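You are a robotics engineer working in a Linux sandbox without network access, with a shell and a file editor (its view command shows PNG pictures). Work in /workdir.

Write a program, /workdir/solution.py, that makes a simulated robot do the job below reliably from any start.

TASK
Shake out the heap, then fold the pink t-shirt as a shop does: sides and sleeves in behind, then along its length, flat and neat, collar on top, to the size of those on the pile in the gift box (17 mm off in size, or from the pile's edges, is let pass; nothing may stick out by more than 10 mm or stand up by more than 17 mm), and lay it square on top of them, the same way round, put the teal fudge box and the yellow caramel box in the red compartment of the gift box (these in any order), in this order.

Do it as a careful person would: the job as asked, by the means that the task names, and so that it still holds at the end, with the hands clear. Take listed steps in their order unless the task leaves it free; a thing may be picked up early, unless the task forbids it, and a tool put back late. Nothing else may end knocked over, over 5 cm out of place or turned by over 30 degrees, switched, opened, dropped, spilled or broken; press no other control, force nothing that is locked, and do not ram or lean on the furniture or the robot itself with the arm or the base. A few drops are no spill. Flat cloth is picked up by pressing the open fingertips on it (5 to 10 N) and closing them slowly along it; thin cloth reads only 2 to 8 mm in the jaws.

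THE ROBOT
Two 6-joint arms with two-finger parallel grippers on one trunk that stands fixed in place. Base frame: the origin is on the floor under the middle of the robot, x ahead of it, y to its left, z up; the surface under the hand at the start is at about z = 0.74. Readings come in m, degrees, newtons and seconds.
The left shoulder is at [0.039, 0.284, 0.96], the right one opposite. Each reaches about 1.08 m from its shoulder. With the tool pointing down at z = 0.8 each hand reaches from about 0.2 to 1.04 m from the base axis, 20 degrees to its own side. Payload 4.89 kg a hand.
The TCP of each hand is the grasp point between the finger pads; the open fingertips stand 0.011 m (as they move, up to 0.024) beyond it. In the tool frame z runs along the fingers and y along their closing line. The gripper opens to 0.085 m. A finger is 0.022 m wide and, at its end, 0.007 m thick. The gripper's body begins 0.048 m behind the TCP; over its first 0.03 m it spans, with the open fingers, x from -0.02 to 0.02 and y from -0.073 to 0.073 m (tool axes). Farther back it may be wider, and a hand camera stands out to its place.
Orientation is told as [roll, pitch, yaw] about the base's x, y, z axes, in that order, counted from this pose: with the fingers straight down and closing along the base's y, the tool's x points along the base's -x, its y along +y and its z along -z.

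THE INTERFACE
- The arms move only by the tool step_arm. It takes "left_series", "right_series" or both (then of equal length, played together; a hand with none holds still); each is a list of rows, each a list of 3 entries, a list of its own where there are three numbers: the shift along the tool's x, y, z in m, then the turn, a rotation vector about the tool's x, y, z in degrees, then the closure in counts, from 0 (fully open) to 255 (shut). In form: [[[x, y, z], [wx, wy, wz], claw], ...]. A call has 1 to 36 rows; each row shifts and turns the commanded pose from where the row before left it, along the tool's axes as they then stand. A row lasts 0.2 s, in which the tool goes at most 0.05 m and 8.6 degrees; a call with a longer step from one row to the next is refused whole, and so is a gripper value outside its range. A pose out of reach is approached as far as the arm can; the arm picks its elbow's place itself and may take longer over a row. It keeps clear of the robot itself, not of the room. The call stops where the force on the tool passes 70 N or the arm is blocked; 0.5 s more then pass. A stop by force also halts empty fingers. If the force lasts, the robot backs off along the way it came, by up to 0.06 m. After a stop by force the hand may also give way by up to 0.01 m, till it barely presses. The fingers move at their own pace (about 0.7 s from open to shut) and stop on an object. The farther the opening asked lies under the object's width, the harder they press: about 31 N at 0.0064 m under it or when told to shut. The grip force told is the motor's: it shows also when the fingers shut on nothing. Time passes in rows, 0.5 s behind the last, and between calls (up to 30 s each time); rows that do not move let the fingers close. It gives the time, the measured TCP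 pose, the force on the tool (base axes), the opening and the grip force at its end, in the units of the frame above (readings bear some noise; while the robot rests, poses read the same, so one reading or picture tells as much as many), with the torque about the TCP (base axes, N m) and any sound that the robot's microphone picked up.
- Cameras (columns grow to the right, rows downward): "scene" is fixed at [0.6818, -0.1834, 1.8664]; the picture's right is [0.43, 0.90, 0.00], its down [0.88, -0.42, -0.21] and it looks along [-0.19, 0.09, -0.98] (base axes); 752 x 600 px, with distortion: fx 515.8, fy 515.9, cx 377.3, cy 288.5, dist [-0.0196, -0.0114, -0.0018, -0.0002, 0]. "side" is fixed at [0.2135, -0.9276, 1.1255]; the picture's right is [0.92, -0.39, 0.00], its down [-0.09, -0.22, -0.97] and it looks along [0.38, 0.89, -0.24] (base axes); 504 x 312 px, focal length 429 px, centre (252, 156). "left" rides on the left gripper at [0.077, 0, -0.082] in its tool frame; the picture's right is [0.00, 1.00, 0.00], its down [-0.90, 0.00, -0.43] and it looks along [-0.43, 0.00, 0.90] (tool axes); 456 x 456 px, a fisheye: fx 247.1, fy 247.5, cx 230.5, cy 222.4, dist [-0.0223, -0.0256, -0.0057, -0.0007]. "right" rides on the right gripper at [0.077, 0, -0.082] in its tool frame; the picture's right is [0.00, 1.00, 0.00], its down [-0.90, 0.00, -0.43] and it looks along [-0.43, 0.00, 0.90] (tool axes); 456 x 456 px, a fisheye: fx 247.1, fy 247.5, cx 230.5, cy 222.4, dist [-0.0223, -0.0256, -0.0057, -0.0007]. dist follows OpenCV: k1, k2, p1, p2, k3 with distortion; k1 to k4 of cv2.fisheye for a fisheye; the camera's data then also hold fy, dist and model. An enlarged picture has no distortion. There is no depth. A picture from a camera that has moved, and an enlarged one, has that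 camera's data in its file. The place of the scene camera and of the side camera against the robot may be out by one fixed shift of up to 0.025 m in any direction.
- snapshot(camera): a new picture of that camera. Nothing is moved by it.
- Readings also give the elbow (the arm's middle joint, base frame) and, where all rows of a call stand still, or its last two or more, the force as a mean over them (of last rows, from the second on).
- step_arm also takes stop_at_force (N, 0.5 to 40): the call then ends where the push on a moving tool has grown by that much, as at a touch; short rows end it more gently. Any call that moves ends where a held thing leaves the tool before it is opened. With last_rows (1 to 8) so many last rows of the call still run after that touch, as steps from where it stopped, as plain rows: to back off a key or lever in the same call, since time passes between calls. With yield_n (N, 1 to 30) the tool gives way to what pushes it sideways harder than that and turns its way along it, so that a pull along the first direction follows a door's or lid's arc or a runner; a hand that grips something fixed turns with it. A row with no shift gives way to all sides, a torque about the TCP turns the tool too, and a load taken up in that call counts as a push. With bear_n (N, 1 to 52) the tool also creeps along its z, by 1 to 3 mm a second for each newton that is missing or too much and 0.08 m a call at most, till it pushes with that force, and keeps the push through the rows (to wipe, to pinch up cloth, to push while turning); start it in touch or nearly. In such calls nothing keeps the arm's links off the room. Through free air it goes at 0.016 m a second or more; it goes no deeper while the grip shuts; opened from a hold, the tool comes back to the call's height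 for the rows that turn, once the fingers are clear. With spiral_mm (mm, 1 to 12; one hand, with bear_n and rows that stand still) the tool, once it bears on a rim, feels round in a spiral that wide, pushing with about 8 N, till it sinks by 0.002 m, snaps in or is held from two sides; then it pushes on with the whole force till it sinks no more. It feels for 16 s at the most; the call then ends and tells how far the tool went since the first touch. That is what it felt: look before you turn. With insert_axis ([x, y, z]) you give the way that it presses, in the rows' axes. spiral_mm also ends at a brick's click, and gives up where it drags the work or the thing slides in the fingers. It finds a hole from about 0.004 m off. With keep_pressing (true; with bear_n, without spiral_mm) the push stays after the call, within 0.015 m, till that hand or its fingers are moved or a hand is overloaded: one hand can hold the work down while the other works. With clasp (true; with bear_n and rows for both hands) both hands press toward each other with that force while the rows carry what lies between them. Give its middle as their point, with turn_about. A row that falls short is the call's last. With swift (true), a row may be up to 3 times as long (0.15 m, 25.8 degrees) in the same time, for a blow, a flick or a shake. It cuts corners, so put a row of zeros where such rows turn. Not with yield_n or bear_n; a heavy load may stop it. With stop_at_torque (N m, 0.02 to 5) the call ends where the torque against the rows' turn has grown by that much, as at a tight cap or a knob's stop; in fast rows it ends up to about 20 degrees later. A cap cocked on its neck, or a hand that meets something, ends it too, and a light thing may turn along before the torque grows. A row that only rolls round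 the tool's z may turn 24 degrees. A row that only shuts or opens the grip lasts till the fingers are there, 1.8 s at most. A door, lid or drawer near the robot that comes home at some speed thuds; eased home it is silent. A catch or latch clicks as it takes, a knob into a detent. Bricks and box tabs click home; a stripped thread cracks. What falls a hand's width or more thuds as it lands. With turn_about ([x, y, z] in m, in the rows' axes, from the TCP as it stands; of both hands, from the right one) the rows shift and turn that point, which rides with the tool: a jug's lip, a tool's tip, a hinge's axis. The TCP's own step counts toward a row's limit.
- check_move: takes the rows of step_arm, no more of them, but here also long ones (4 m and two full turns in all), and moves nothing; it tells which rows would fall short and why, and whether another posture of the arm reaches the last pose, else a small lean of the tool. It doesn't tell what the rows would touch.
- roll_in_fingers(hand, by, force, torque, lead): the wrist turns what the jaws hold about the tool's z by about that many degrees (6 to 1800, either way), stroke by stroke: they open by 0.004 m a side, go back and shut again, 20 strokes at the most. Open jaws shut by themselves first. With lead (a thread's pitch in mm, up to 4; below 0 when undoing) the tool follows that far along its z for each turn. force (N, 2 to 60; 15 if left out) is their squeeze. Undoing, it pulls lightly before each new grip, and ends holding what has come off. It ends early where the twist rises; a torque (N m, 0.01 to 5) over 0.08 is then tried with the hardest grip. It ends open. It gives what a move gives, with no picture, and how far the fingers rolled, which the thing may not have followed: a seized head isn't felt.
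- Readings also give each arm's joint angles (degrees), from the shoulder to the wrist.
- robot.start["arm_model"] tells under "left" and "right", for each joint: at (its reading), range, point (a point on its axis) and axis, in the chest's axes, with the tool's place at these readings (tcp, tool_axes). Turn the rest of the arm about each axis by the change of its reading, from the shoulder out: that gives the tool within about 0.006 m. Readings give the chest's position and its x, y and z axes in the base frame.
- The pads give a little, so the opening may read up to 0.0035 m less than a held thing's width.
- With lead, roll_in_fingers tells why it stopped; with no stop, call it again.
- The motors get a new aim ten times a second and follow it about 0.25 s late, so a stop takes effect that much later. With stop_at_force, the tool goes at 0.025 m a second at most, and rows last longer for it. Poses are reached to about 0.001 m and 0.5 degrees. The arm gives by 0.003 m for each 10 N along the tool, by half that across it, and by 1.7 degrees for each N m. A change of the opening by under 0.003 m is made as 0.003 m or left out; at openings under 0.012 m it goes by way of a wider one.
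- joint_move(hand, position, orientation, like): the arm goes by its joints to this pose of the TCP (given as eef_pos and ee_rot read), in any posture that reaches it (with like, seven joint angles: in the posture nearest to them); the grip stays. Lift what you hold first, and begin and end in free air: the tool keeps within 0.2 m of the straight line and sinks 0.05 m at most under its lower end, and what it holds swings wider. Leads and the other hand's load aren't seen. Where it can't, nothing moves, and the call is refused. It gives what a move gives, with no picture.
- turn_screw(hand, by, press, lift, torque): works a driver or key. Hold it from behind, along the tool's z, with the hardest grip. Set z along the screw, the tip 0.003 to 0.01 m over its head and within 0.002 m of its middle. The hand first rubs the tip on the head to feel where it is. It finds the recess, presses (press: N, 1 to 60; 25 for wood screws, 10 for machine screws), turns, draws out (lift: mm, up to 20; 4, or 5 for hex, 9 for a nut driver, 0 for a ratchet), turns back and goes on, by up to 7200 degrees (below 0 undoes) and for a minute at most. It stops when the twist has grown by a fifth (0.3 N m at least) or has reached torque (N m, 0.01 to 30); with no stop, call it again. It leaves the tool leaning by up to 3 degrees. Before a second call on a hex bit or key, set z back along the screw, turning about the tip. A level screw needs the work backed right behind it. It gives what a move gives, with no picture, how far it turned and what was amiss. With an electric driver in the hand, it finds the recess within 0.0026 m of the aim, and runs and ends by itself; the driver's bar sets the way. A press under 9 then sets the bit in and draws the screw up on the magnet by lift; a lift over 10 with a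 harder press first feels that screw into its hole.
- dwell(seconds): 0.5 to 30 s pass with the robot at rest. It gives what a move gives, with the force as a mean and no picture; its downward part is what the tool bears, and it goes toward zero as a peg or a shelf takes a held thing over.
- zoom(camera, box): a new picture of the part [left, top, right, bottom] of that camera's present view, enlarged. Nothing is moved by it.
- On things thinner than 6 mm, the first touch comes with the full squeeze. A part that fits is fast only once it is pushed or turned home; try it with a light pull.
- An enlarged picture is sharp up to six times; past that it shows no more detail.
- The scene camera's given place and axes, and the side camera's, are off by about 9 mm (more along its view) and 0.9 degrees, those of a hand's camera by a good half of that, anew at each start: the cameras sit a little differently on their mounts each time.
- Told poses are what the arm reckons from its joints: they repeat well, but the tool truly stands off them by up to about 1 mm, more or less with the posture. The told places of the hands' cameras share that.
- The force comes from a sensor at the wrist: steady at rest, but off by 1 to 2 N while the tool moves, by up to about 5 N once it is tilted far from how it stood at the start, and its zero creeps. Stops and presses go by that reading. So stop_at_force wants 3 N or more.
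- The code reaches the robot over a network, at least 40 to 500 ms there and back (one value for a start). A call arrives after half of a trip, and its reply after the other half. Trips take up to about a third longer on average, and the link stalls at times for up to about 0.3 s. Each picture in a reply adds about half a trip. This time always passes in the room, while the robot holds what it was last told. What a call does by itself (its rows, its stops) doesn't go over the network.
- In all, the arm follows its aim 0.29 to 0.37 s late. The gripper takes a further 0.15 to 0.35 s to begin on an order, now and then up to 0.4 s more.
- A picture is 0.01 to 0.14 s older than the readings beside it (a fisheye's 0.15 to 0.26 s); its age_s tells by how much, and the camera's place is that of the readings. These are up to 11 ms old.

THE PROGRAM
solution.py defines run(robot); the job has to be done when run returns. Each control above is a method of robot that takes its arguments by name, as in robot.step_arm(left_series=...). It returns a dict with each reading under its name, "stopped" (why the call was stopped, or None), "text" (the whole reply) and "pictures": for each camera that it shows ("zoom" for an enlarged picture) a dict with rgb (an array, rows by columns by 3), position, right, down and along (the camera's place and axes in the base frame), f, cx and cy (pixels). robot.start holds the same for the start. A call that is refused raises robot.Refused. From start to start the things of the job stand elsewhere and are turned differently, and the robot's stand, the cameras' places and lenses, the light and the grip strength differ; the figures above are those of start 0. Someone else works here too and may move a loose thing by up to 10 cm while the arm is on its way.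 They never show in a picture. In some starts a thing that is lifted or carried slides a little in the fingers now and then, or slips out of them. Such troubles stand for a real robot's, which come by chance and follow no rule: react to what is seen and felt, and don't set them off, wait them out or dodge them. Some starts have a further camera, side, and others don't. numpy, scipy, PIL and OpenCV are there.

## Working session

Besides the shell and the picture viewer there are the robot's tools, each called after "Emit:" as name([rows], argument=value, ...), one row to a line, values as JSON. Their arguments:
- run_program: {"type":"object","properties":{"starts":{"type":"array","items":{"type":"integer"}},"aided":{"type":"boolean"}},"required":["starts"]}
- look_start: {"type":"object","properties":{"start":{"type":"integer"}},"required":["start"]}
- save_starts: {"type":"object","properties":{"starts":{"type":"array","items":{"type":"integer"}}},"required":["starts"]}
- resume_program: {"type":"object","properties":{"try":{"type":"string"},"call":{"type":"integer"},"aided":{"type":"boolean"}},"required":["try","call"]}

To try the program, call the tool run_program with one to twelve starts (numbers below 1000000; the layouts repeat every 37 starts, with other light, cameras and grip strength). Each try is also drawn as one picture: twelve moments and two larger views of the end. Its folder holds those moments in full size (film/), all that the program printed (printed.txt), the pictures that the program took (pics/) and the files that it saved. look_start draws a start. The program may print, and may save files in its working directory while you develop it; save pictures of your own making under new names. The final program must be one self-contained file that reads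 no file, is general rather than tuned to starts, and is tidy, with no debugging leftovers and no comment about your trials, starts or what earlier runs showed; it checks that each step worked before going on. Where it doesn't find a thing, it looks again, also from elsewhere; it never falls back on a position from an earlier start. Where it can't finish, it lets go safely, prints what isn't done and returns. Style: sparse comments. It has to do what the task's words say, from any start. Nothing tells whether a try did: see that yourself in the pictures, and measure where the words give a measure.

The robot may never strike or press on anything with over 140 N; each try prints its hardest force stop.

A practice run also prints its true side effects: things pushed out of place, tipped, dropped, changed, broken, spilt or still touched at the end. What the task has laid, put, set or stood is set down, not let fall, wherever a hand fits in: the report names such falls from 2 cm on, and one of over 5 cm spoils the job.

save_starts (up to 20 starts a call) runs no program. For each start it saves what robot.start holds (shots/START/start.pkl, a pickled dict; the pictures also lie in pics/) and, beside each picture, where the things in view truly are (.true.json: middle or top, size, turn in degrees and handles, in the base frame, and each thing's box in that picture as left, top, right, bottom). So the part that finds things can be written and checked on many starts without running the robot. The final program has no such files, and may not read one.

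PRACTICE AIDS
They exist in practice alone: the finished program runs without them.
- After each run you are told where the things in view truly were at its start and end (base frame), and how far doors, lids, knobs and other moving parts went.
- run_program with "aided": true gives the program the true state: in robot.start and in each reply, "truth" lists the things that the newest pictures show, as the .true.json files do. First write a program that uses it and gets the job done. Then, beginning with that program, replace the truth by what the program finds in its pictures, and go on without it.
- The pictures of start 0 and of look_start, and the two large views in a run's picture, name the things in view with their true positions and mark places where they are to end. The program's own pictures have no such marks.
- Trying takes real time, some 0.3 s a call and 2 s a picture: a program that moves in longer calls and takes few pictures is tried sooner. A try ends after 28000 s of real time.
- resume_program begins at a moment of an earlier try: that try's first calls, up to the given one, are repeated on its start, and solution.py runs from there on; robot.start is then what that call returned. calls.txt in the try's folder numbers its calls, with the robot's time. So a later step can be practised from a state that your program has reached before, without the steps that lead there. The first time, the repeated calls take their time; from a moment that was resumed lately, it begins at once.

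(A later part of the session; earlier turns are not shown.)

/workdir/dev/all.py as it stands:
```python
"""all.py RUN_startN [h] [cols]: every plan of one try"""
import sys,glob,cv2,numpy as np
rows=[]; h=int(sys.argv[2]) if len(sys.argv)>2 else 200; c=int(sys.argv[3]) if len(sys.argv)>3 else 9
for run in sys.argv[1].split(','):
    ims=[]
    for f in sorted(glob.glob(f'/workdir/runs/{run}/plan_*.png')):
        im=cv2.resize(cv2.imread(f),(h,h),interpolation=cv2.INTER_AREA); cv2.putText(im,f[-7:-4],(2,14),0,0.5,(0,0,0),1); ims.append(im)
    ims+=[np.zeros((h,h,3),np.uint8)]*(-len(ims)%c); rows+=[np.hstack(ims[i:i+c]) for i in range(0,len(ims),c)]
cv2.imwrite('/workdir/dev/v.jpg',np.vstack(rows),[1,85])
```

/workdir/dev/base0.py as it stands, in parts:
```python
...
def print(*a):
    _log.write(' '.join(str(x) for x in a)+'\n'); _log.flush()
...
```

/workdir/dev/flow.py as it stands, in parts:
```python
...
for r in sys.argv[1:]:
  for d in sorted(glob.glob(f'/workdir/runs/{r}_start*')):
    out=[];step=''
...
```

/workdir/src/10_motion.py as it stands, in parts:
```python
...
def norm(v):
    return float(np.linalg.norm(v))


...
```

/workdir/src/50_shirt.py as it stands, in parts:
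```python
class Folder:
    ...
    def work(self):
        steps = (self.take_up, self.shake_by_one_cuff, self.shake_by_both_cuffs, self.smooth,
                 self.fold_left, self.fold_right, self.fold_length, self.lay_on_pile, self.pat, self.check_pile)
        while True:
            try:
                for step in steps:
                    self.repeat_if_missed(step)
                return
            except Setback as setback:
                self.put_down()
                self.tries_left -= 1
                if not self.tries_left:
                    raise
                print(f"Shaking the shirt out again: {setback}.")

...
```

```bash
cd /workdir && for s in 47 77 81; do echo == $s; grep -B7 -m1 "an arm was stopped" runs/033_start$s/log.txt | cut -c1-330; done; grep -A12 -m1 "STEP take_from_box" runs/033_start52/log.txt | cut -c1-200
```

```text
== 47
     right [0.6754, -0.0892, 1.3593] [-11.9, -6.3, 90.8] [-0.1, 0.1, -1.1] 0.0024 29.4
    T [[0.68, -0.025, 0.854], [0.637, -0.033, 1.012], [0.682, -0.072, 1.332], [0.689, -0.128, 0.886]] [0.645, -0.147, 1.114] 0.09 1.355
  gap -0.064
[26] step_arm n=20 {} wall 239 t=54.7
     right [0.6733, -0.0364, 1.3512] [-15.3, -8.5, 91.1] [0.1, -2.5, -1.8] 0.0024 29.8
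     > right hand out of reach, approached as far as the arm can: row 2 (row 2: the arm would meet the other arm; short by 0.032 m and 2.0 degrees)
    T [[0.67, -0.001, 0.852], [0.632, -0.023, 1.002], [0.682, -0.018, 1.324], [0.696, -0.105, 0.882]] [0.656, -0.112, 1.109] 0.09 1.347
SETBACK Setback an arm was stopped
== 77
     right [0.6045, -0.1452, 1.36] [-1.0, -0.5, 89.1] [-0.2, 0.1, -0.8] 0.0029 26.7
    T [[0.599, -0.119, 0.863], [0.561, -0.118, 1.023], [0.605, -0.131, 1.339], [0.596, -0.224, 0.892]] [0.675, -0.147, 1.127] 0.1 1.353
  gap -0.072
[26] step_arm n=20 {} wall 242 t=49.8
     right [0.6049, -0.088, 1.3514] [-3.8, -2.3, 89.1] [0.1, -0.7, -0.8] 0.0029 26.6
     > right hand out of reach, approached as far as the arm can: row 2 (row 2: the arm would meet the other arm; short by 0.03 m and 2.0 degrees)
    T [[0.611, -0.078, 0.856], [0.592, -0.051, 1.012], [0.606, -0.073, 1.331], [0.568, -0.15, 0.884]] [0.677, -0.129, 1.119] 0.09 1.345
SETBACK Setback an arm was stopped
== 81
     right [0.6018, -0.0502, 1.3612] [-7.1, -4.7, 90.6] [0.1, -0.8, -0.3] 0.0032 26.2
    T [[0.668, -0.085, 1.005], [0.583, -0.052, 0.839], [0.577, -0.111, 0.881], [0.603, -0.042, 1.344]] [0.546, -0.04, 1.122] 0.11 1.355
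  gap -0.067
[131] step_arm n=20 {} wall 1873 t=276.9
     right [0.6028, 0.0024, 1.3521] [-9.6, -7.2, 90.7] [-0.2, -3.3, -0.8] 0.0032 25.5
     > right hand out of reach, approached as far as the arm can: row 2 (row 2: the arm would meet the other arm; short by 0.034 m and 2.0 degrees)
    T [[0.659, -0.037, 0.993], [0.562, -0.001, 0.838], [0.578, -0.062, 0.872], [0.605, 0.011, 1.335]] [0.538, 0.008, 1.114] 0.1 1.346
SETBACK Setback an arm was stopped
STEP take_from_box call 104
[105] step_arm n=8 {'swift': True} wall 1681 t=258.1
     left [0.9568, 0.274, 0.9434] [-0.1, -5.6, -9.1] [0.2, 0.0, -0.1] 0.0395 0.0
[106] step_arm n=4 {} wall 1685 t=259.9
     left [0.9582, 0.272, 0.824] [0.1, -0.8, -9.1] [-0.3, 0.2, -0.1] 0.0395 0.1
[107] step_arm n=1 {'bear_n': 7.0} wall 1690 t=261.6
     left [0.9585, 0.2718, 0.8236] [0.0, -0.5, -9.1] [0.2, -0.2, -0.1] 0.0 26.5
    T [[0.867, 0.289, 0.795], [0.938, 0.188, 0.8], [0.887, 0.192, 0.816], [0.898, 0.213, 0.817]] [0.955, 0.278, 0.795] 0.28 0.827
[108] step_arm n=1 {} wall 1696 t=263.3
     left [0.9584, 0.2718, 0.8236] [0.0, -0.5, -9.1] [0.2, 0.0, -0.2] 0.0399 0.1
[109] step_arm n=3 {} wall 1698 t=264.9
     left [0.9582, 0.2716, 0.8985] [-0.1, -3.2, -9.1] [0.0, 0.1, -1.0] 0.0399 0.0
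SETBACK Missed the fingers closed on nothing
```

```bash
cd /workdir && python3 dev/all.py 033_start81,033_start91,033_start77 185 11; for s in 81 91 77; do grep -E "^(STEP|CUFF|SETB)" runs/033_start$s/log.txt | awk '/^STEP/{printf "%s@%s ", substr($2,1,14),$4} /^CUFF/{printf "[%s] ", $2} /^SETB/{printf "!! "} END{print ""}' | sed 's/put_down@[0-9]* //g; s/shake_by_//g'; done
```

```text
take_up@15 [2.6] [1.8] [1.4] one_c@20 take_second_cu@24 [-1.8] both_@27 take_second_cu@37 [-11.0] !! take_up@39 [-7.5] !! take_up@47 [-7.4] one_c@53 take_second_cu@57 [-7.0] both_@60 !! take_up@70 [-4.5] one_c@76 take_second_cu@80 [-7.0] both_@83 !! take_up@93 [-8.4] one_c@101 take_second_cu@105 [-12.9] both_@108 !! take_up@118 [-2.1] [-0.9] one_c@125 take_second_cu@129 [-6.4] !! take_up@135 [-7.7] one_c@141 take_second_cu@145 [-6.9] both_@148 !! take_up@158 [-2.5] [-6.4] one_c@166 take_second_cu@170 [-5.4] both_@173 !! 
take_up@15 [-0.0] [1.2] [2.0] one_c@20 take_second_cu@24 [1.0] both_@27 take_second_cu@37 [-9.9] !! take_up@39 [-5.4] one_c@45 take_second_cu@49 [-6.0] both_@52 !! take_up@62 [-4.8] one_c@68 take_second_cu@72 [-8.4] both_@75 !! take_up@85 [-8.9] one_c@91 take_second_cu@95 [-4.7] both_@98 !! take_up@108 [-6.6] one_c@114 take_second_cu@118 [-9.8] both_@121 !! take_up@131 [-1.3] [-2.9] one_c@138 take_second_cu@142 [-2.0] both_@145 smooth@155 fold_left@163 !! 
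take_up@15 [2.1] [2.7] [1.6] one_c@20 take_second_cu@24 [-8.1] !! take_up@30 [-3.8] one_c@36 take_second_cu@40 [-11.5] both_@43 !! take_up@53 [0.3] [2.0] one_c@60 take_second_cu@64 [-2.5] both_@67 smooth@77 fold_left@85 !! take_up@91 [-2.2] one_c@97 take_second_cu@101 [-14.0] !! take_up@107 [-12.0] one_c@113 take_second_cu@117 [-10.8] both_@120 !! take_up@130 [-1.7] [1.8] one_c@137 take_second_cu@141 [-9.9] !! take_up@147 [0.9] [-2.1] one_c@154 take_second_cu@158 [-9.9] !! take_up@164 [-3.7] one_c@170 take_second_cu@174 [-9.6] both_@177 !! 
```

View /workdir/dev/v.jpg

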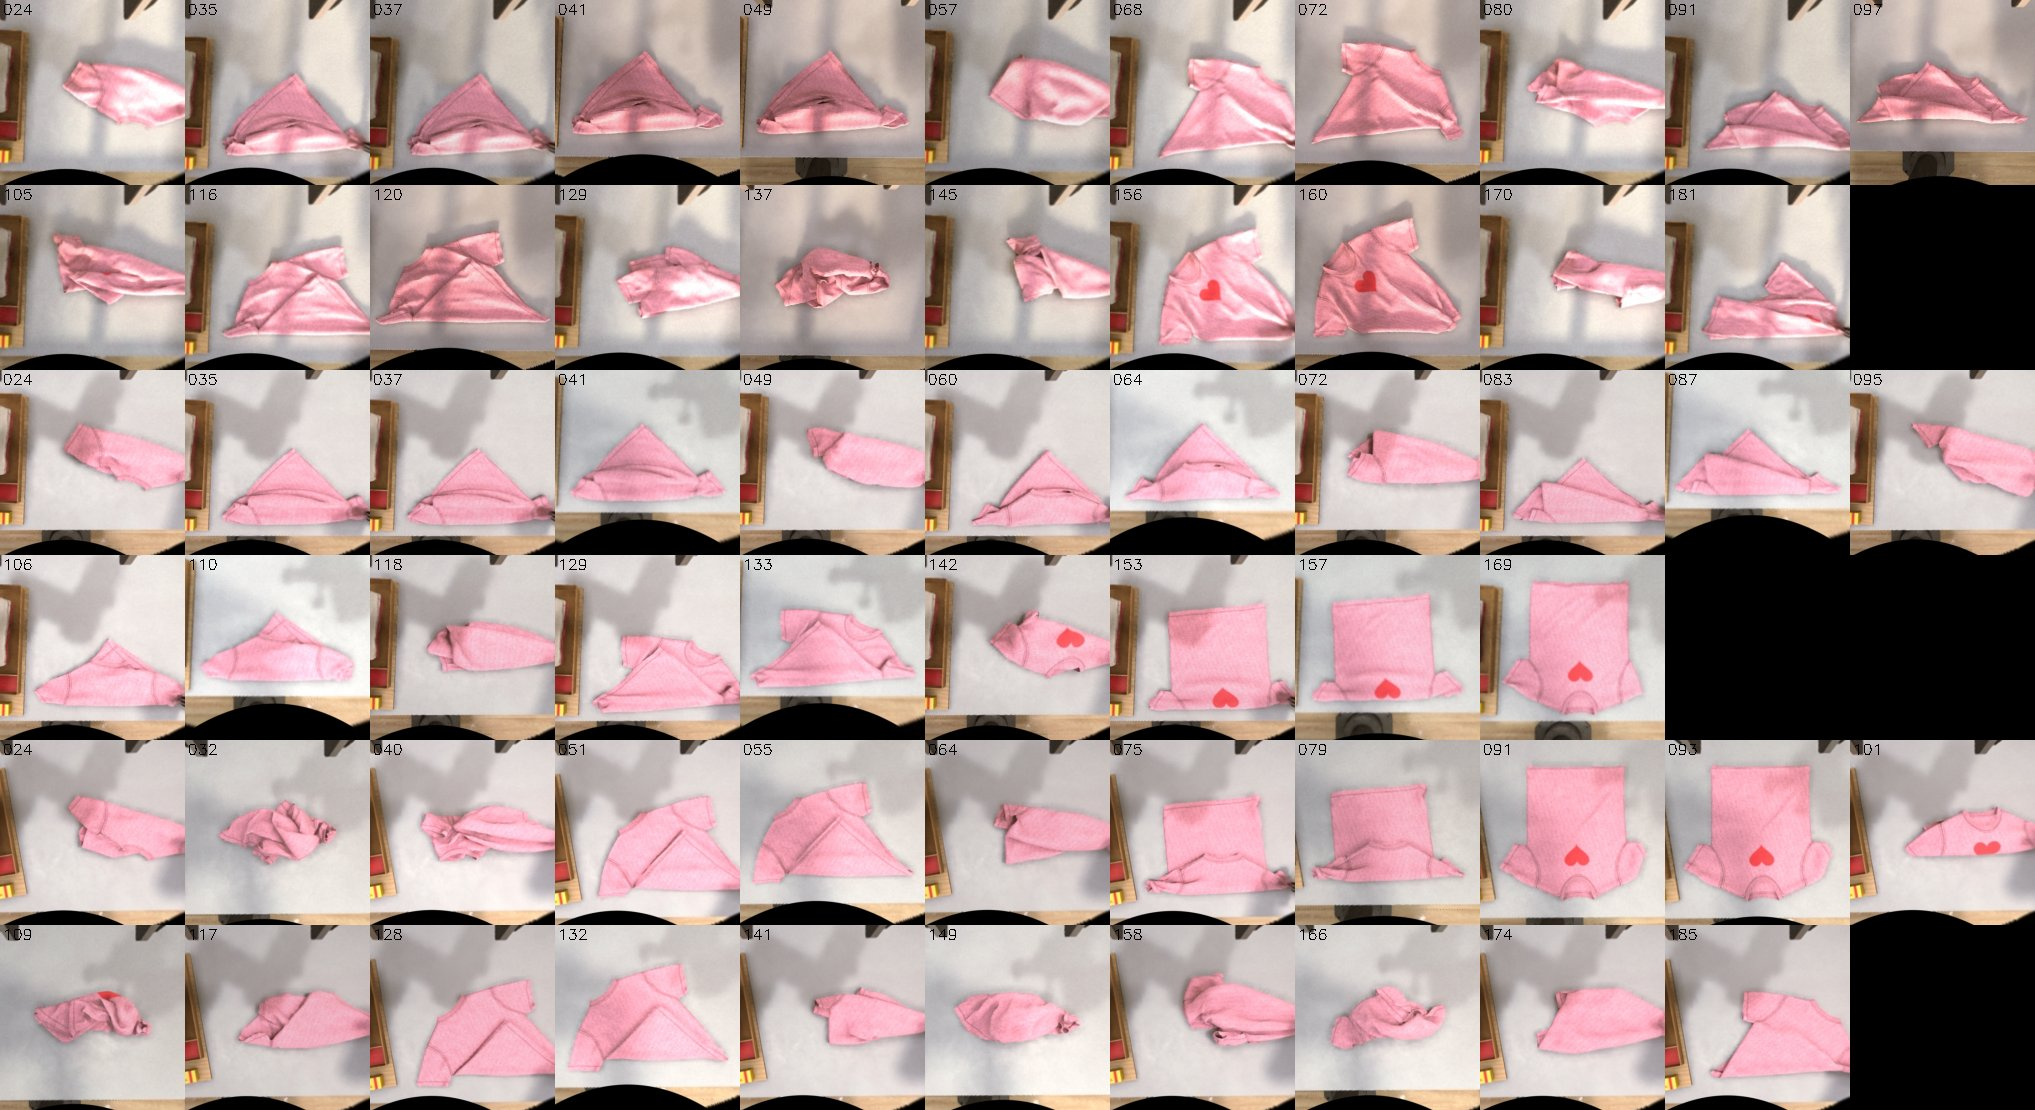

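```bash
cd /workdir && sed -n '/STEP fold_length/,/STEP pat/p' runs/033_start90/log.txt | cut -c1-210 | head -60; cat dev/dbg.py | head -60
```

```text
STEP fold_length call 65
[66] step_arm n=7 {'swift': True} wall 1068 t=157.3
     left [0.4957, 0.188, 1.0413] [-0.1, -0.2, -0.2] [-0.1, -0.4, 0.0] 0.0853 0.0
     right [0.6189, -0.2086, 1.1572] [-0.1, -0.1, 0.1] [-0.8, -0.2, -0.1] 0.0853 0.1
    T [[0.794, -0.177, 0.76], [0.802, -0.254, 0.762], [0.503, -0.243, 0.762], [0.482, -0.272, 0.757]] [0.391, -0.226, 0.742] 0.5 0.779
[67] snapshot n=0 {'camera': 'right'} wall 1071 t=None
SEEN [ 0.031 -0.082] [0.466 0.091] body (0.8057,-0.2252) yaw 0.5 size 0.4293 x 0.1661 lop 0.008
[68] step_arm n=7 {'swift': True} wall 1073 t=160.9
     left [0.4105, -0.1552, 0.8479] [-0.1, -14.8, -89.4] [0.2, -0.3, 1.1] 0.04 0.0
     right [0.411, -0.3026, 0.8497] [-0.1, -15.2, 90.6] [-0.4, -0.1, -0.9] 0.04 0.1
[69] step_arm n=4 {} wall 1079 t=162.8
     left [0.4105, -0.1569, 0.7705] [-0.1, -14.8, -89.3] [0.9, 0.2, 0.6] 0.04 0.1
     right [0.4118, -0.3038, 0.7702] [-0.2, -15.1, 90.5] [-0.1, 0.3, -0.5] 0.04 0.1
    T [[0.794, -0.177, 0.76], [0.802, -0.254, 0.762], [0.503, -0.243, 0.763], [0.482, -0.273, 0.756]] [0.391, -0.226, 0.742] 0.5 0.779
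[70] step_arm n=1 {'bear_n': 10.0} wall 1105 t=165.2
     left [0.4107, -0.1578, 0.7694] [0.1, -14.8, -89.4] [1.7, 2.3, 8.6] 0.0019 28.8
     right [0.4123, -0.3032, 0.7687] [-0.2, -14.7, 90.5] [-0.4, -1.2, 11.0] 0.0043 28.8
    T [[0.779, -0.183, 0.76], [0.787, -0.255, 0.761], [0.49, -0.244, 0.762], [0.469, -0.274, 0.758]] [0.388, -0.232, 0.749] 0.47 0.779
[71] step_arm n=21 {} wall 1153 t=170.5
     left [0.7054, -0.1525, 0.7928] [-0.2, -15.2, -89.6] [0.8, -0.2, 0.8] 0.0019 28.7
     right [0.7063, -0.3027, 0.7932] [0.3, -15.1, 90.3] [-0.7, -0.5, 0.0] 0.0041 28.6
    T [[0.715, -0.175, 0.754], [0.728, -0.238, 0.757], [0.65, -0.285, 0.752], [0.674, -0.271, 0.759]] [0.688, -0.228, 0.773] 0.23 0.789
[72] step_arm n=1 {} wall 1170 t=172.3
     left [0.7053, -0.1526, 0.7929] [-0.2, -15.2, -89.6] [0.2, -0.1, 0.6] 0.0351 0.1
     right [0.7062, -0.3028, 0.7931] [0.3, -15.1, 90.2] [-0.8, -0.5, -0.7] 0.0351 0.1
    T [[0.712, -0.174, 0.758], [0.729, -0.236, 0.755], [0.649, -0.284, 0.754], [0.672, -0.269, 0.762]] [0.679, -0.229, 0.775] 0.23 0.794
[73] step_arm n=3 {} wall 1184 t=174.1
     left [0.7046, -0.1449, 0.8666] [-0.2, -15.2, -89.6] [0.2, 0.0, -0.4] 0.0351 0.1
     right [0.7056, -0.3109, 0.8669] [0.3, -15.1, 90.2] [-0.3, 0.4, -1.2] 0.0351 0.1
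    T [[0.716, -0.174, 0.757], [0.729, -0.237, 0.755], [0.649, -0.284, 0.754], [0.673, -0.271, 0.763]] [0.739, -0.222, 0.783] 0.24 0.809
STEP lay_on_pile call 73
[74] step_arm n=9 {'swift': True} wall 1194 t=178.0
     left [0.5911, 0.1803, 1.078] [0.1, -0.1, 0.1] [0.2, -1.0, 0.6] 0.0853 0.0
     right [0.4502, -0.5013, 1.0799] [0.1, -0.1, -19.8] [-0.1, 0.3, -0.6] 0.0351 0.0
    T [[0.716, -0.174, 0.757], [0.729, -0.237, 0.755], [0.649, -0.284, 0.754], [0.673, -0.271, 0.763]] [0.742, -0.22, 0.781] 0.24 0.809
[75] snapshot n=0 {'camera': 'left'} wall 1195 t=None
PILE (0.5654,0.1803) yaw 0.4 size 0.2298 x 0.1892 | COMP (0.4013,0.1786) yaw 90.4 size 0.2382 x 0.0499
[76] step_arm n=7 {'swift': True} wall 1198 t=181.3
     left [0.4963, 0.189, 1.0398] [0.1, -0.1, 0.1] [-0.3, -0.6, 0.3] 0.0853 0.2
     right [0.678, -0.2274, 1.0777] [0.0, -0.1, -0.3] [-0.7, 0.5, -0.3] 0.0853 0.1
[77] snapshot n=0 {'camera': 'right'} wall 1200 t=None
SEEN [ 0.194 -0.075] [0.425 0.1  ] body (0.7381,-0.2014) yaw 9.9 size 0.2013 x 0.1568 lop 0.023
BUNDLE (0.6550,-0.2208) yaw 1.1 size 0.2289 x 0.1757 out 0.0067 print 0.0033 vs pile [ 0.0867 -0.4017] 0.7
[78] step_arm n=7 {'swift': True} wall 1203 t=184.9
     left [0.5545, -0.1554, 0.8495] [0.1, -15.2, -89.0] [0.7, -0.5, 1.0] 0.05 0.0
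     right [0.5583, -0.2928, 0.8486] [0.2, -15.0, 91.4] [-0.8, -0.4, -0.4] 0.0505 0.1
[79] step_arm n=4 {} wall 1212 t=186.8
     left [0.5569, -0.153, 0.77] [0.0, -15.0, -88.9] [0.0, 0.6, 5.7] 0.0505 0.4
     right [0.5598, -0.2921, 0.7696] [0.0, -15.0, 90.9] [-0.2, 0.7, 1.3] 0.0505 0.3
    T [[0.715, -0.174, 0.756], [0.729, -0.237, 0.755], [0.649, -0.285, 0.753], [0.671, -0.273, 0.763]] [0.751, -0.219, 0.76] 0.24 0.791
[80] step_arm n=1 {'bear_n': 10.0} wall 1292 t=192.8
     left [0.5583, -0.1531, 0.7724] [0.4, -15.2, -89.0] [2.1, 0.9, 10.0] 0.0081 22.9
     right [0.56, -0.2915, 0.7708] [-0.3, -14.8, 91.0] [0.1, -0.3, 9.4] 0.0073 10.1
    T [[0.698, -0.17, 0.755], [0.715, -0.235, 0.755], [0.636, -0.285, 0.753], [0.655, -0.274, 0.763]] [0.733, -0.216, 0.759] 0.23 0.788
[81] step_arm n=8 {} wall 1329 t=195.5
     left [0.7269, -0.1503, 1.0536] [-0.3, -14.8, -88.8] [0.0, -0.6, 0.2] 0.0076 22.1
     right [0.7297, -0.2901, 1.0554] [0.4, -15.3, 91.2] [-1.1, 0.7, -1.4] 0.0067 8.9
    T [[0.726, -0.17, 0.873], [0.724, -0.241, 0.851], [0.726, -0.287, 0.936], [0.746, -0.266, 0.911]] [0.744, -0.206, 0.847] 0.09 1.054
[82] step_arm n=15 {} wall 1367 t=199.6
     left [0.6921, 0.2511, 1.0379] [-0.3, -15.1, -89.3] [0.0, -0.1, 0.0] 0.0076 22.3

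import time


_log=open('log.txt','w')
def LOG(*a):
    _log.write(' '.join(str(x) for x in a)+'\n'); _log.flush()
class Spy:
    def __init__(s,r):
        s.r=r; s.start=r.start; s.Refused=r.Refused; s.n=0; s.t0=time.time(); s.T={}; s.keep(r.start)
    def keep(s,o):
        for t in o.get('truth') or []: s.T[t['name']]=t
    def __getattr__(s,name):
        f=getattr(s.r,name)
        def call(**kw):
            o=f(**kw); s.n+=1; s.keep(o)
            n=max([len(v) for k,v in kw.items() if k.endswith('series')]+[0])
            opt={k:v for k,v in kw.items() if not k.endswith('series')}
            LOG(f"[{s.n}] {name} n={n} {opt} wall {time.time()-s.t0:.0f} t={o.get('time')}")
            for h in HANDS:
                if h+'_series' in kw: LOG('    ',h,o[h+'_eef_pos'],o[h+'_ee_rot'],o[h+'_ft_force'],o[h+'_opening'],o[h+'_grasp_force'])
            for ln in o['text'].split('\n'):
                if ln and not ln.startswith(('left_','right_','time','chest','pictures','left joints allow','right joints allow','truth','taken','stops so far')) and 'f, cx and cy' not in ln: LOG('     >',ln[:200])
            if name=='step_arm' or name=='zoom':
                for t in o.get('truth') or []:
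                    if 'pink' in t['name'] and t!=getattr(s,'_l',None): LOG('    T',t['own_corners'],t['neck'],t['lies_open'],t['top_z']); s._l=t
            return o
        return call
    def th(s,k): return next(v for n,v in s.T.items() if k in n)
def zoom_at(robot,c,p,half):
    d=np.asarray(p)-c['position']; z=d@c['along']; u=np.array([c['cx']+c['f']*(d@c['right'])/z,c['cy']+c['f']*(d@c['down'])/z]); r=half*c['f']/z
    return robot.zoom(camera='scene',box=[int(x) for x in (max(0,u[0]-r),max(0,u[1]-r),min(752,u[0]+r),min(600,u[1]+r))])['pictures']['zoom']
```

```bash
cd /workdir && cat > dev/skew.py <<'E'
"""skew.py RUN..: where the neck and the hem lie against the hands, stage by stage"""
import sys,glob,re,numpy as np
def nums(l): return [eval(x) for x in re.findall(r'\[[^\[\]]*\]',l)]
tab=[]
for r in sys.argv[1:]:
  for d in sorted(glob.glob(f'/workdir/runs/{r}_start*')):
    L=R=T=None; step=''; kind=''; ev=[]; res=None
    for l in open(d+'/log.txt'):
        if l.startswith('STEP'):
            step=l.split()[1]
            if step=='fold_length': ev=[]
        if l.startswith('['): kind='pinch' if 'bear_n' in l else 'move'; cur=dict(step=step,kind=kind); ev.append(cur)
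        if l.startswith('     left'): cur['L']=np.array(nums(l)[0]); cur['lo']=float(l.split()[-2]); cur['lr']=nums(l)[1]; cur['lf']=nums(l)[2][2]
        if l.startswith('     right'): cur['R']=np.array(nums(l)[0]); cur['ro']=float(l.split()[-2]); cur['rf']=nums(l)[2][2]
        if l.startswith('    T'): T=np.array(nums(l))
        if ev and T is not None: ev[-1]['T']=T
        if l.startswith('RESULT  '):
            try:
                i=max(k for k,e in enumerate(ev) if e['step']=='fold_length' and e['kind']=='pinch'); j=max(k for k,e in enumerate(ev) if e['step']=='lay_on_pile' and e['kind']=='pinch')
                def rel(e,T):
                    m=(e['L']+e['R'])[:2]/2; y=(e['L']-e['R'])[:2]; y/=np.linalg.norm(y); return 1000*(T[4,:2]-m)@y, 1000*((T[0,:2]+T[1,:2])/2-m)@y
                a=rel(ev[i-1],ev[i-1]['T']); b=rel(ev[i+1],ev[i+1]['T']); c=rel(ev[j-1],ev[j-1]['T']); c2=rel(ev[j],ev[j]['T']); h=rel(ev[j+1],ev[j+1]['T'])
                neck=float(l.split('neck')[1].strip(' []\n').split()[1])
                row=[a[0],b[0],c[0],c2[0],h[0],neck, a[1],b[1],c[1],h[1], 1e3*ev[i]['lo'],1e3*ev[i]['ro'],1e3*ev[j]['lo'],1e3*ev[j]['ro'],ev[j-1]['lf'],ev[j-1]['rf']]
                tab.append(row); print('%-12s'%d.split('/')[-1],'neck %4.0f %4.0f %4.0f %4.0f %4.0f %4.0f | hem %4.0f %4.0f %4.0f %4.0f | open %.1f %.1f  %.1f %.1f | %4.1f %4.1f'%tuple(row))
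            except Exception as e: print(d,repr(e))
np.set_printoptions(precision=1,suppress=True,linewidth=200); print(np.mean(tab,0)); print(np.std(tab,0))
E
python3 dev/skew.py 027 032 033
```

```text
027_start0   neck   10    8    3    5    5    9 | hem    2    8    3    4 | open 3.2 4.8  7.6 7.2 |  3.9  4.8
027_start1   neck   -7   -4  -11  -10   -4   -3 | hem  -14   -3   -9   -6 | open 6.4 4.8  7.5 6.8 |  5.3  4.6
027_start11  neck    0    0   -5   -6    1    0 | hem    2   12    1    8 | open 3.5 3.5  6.7 7.7 |  5.0  3.5
027_start16  neck   -2    1   12   10   12   21 | hem    7    3    9    7 | open 6.0 4.0  8.0 6.8 |  4.5  1.0
027_start17  neck   -4   -6   11   15   25   28 | hem   -9  -19   -6   -5 | open 2.0 3.2  7.2 7.2 |  2.9  3.7
027_start3   neck   -5   -8   -7   -9   -1    1 | hem   -4   -1    5    0 | open 2.3 3.1  6.8 6.8 |  4.9  3.1
027_start4   neck   -2    1  -21  -20  -21  -21 | hem  -12    3  -15   -2 | open 4.2 6.1  7.2 9.5 |  3.1  7.0
027_start6   neck   -8   -2   -4   -2    3    7 | hem  -13    5   -0   -5 | open 6.1 3.4  8.0 8.4 |  2.5  1.2
027_start7   neck    5    6   -7    0   -2   -4 | hem  -12   -5  -14  -10 | open 3.6 4.0  8.0 8.4 |  2.0  4.2
027_start8   neck   -4   -1   -4   -7   -7   -7 | hem  -10    1   -1    3 | open 6.4 4.4  7.6 8.0 |  4.9  4.6
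027_start9   neck   -5   -6   -9   -3   12   23 | hem    7  -14  -11   -1 | open 4.4 3.6  7.2 6.4 |  3.8  2.7
032_start10  neck    4    4   27   24   25   36 | hem    7  -12    8  -14 | open 1.9 6.1  7.2 7.6 |  5.1  0.4
032_start10  neck   -2   -3  -14  -16   -6   -5 | hem    4   29   18   26 | open 4.2 5.3  7.2 8.4 |  2.6  1.7
032_start13  neck  -10   -9   -1   -4    7    4 | hem    0   -2    4    3 | open 3.9 4.4  6.5 6.8 |  3.7  2.9
032_start14  neck    2    0    0    6    7   17 | hem   -1   -1   -3    8 | open 3.5 5.9  8.4 8.1 |  2.0  2.9
032_start14  neck    4    4   18   21   16   20 | hem  -23  -29  -27   10 | open 4.1 4.3  8.1 8.4 |  2.4  4.4
032_start18  neck   -7   -8    3    6    8   16 | hem   -7   -9   -4   -6 | open 2.0 3.2  8.0 6.0 |  4.3  3.9
032_start19  neck   -1   -2  -10   -9    6   18 | hem    0    8    4   -1 | open 4.8 3.5  6.4 6.7 |  2.1  3.3
032_start2   neck    5    6   24   22   36   25 | hem   -7  -18  -13   -8 | open 2.4 4.5  7.2 7.5 |  5.0  2.4
032_start40  neck    0    2   -6   -3   12   11 | hem    5    4    3   11 | open 2.8 3.6  7.6 8.4 |  5.1  4.1
032_start44  neck    8    7   11    9    1    5 | hem  -17  -21  -22  -21 | open 5.2 4.1  8.5 8.9 |  5.1  4.9
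032_start5   neck    7    6    7    6    1   10 | hem   -6   -1   -1    5 | open 3.9 3.6  6.7 7.3 |  4.9  3.5
032_start53  neck   -5   -6  -13  -11   -4   -2 | hem    3   11   10   13 | open 4.7 6.8  7.1 6.5 |  4.2  4.5
032_start54  neck   11   11   17   14   22   25 | hem  -22  -18  -18   -5 | open 4.0 3.6  7.3 6.9 |  3.2  4.5
033_start39  neck    8    7   11   12   25    9 | hem    8   13   18   25 | open 6.0 3.7  7.1 8.0 |  4.2  0.2
033_start39  neck   12   13    6    8   28   12 | hem  -15   -6   -1    3 | open 3.7 2.8  8.0 6.4 |  3.4  0.6
033_start42  neck   -9  -11  -11  -12   -1    7 | hem    4   12   13    5 | open 3.6 4.1  6.7 6.0 |  5.5  2.1
033_start45  neck   -2   -8    6    9   23   23 | hem  -16   -4    8    4 | open 2.5 3.5  8.0 7.5 |  2.0  2.0
033_start51  neck   -3   -4  -12   -5   -0    4 | hem  -11   11   10   16 | open 3.5 6.2  6.2 7.0 |  4.5  2.3
033_start52  neck    2    3   19   27   36   38 | hem  -12  -48  -34  -11 | open 1.9 3.4  8.0 7.6 |  1.5  3.9
033_start55  neck   -2    0   -4   -7    3    8 | hem    0    5    3   -3 | open 3.2 3.6  7.2 6.8 |  3.2  5.7
033_start90  neck    5   -0   -0    4   14   15 | hem   11   21   14   15 | open 1.9 4.3  8.1 7.3 |  5.7  1.3
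[ 0.1 -0.   1.   2.4  8.9 10.9 -4.6 -2.1 -1.5  2.1  3.8  4.2  7.4  7.4  3.8  3.2]
[ 5.9  6.  11.8 11.8 13.  12.8  9.3 15.  12.4 10.3  1.4  1.   0.6  0.8  1.2  1.6]
```

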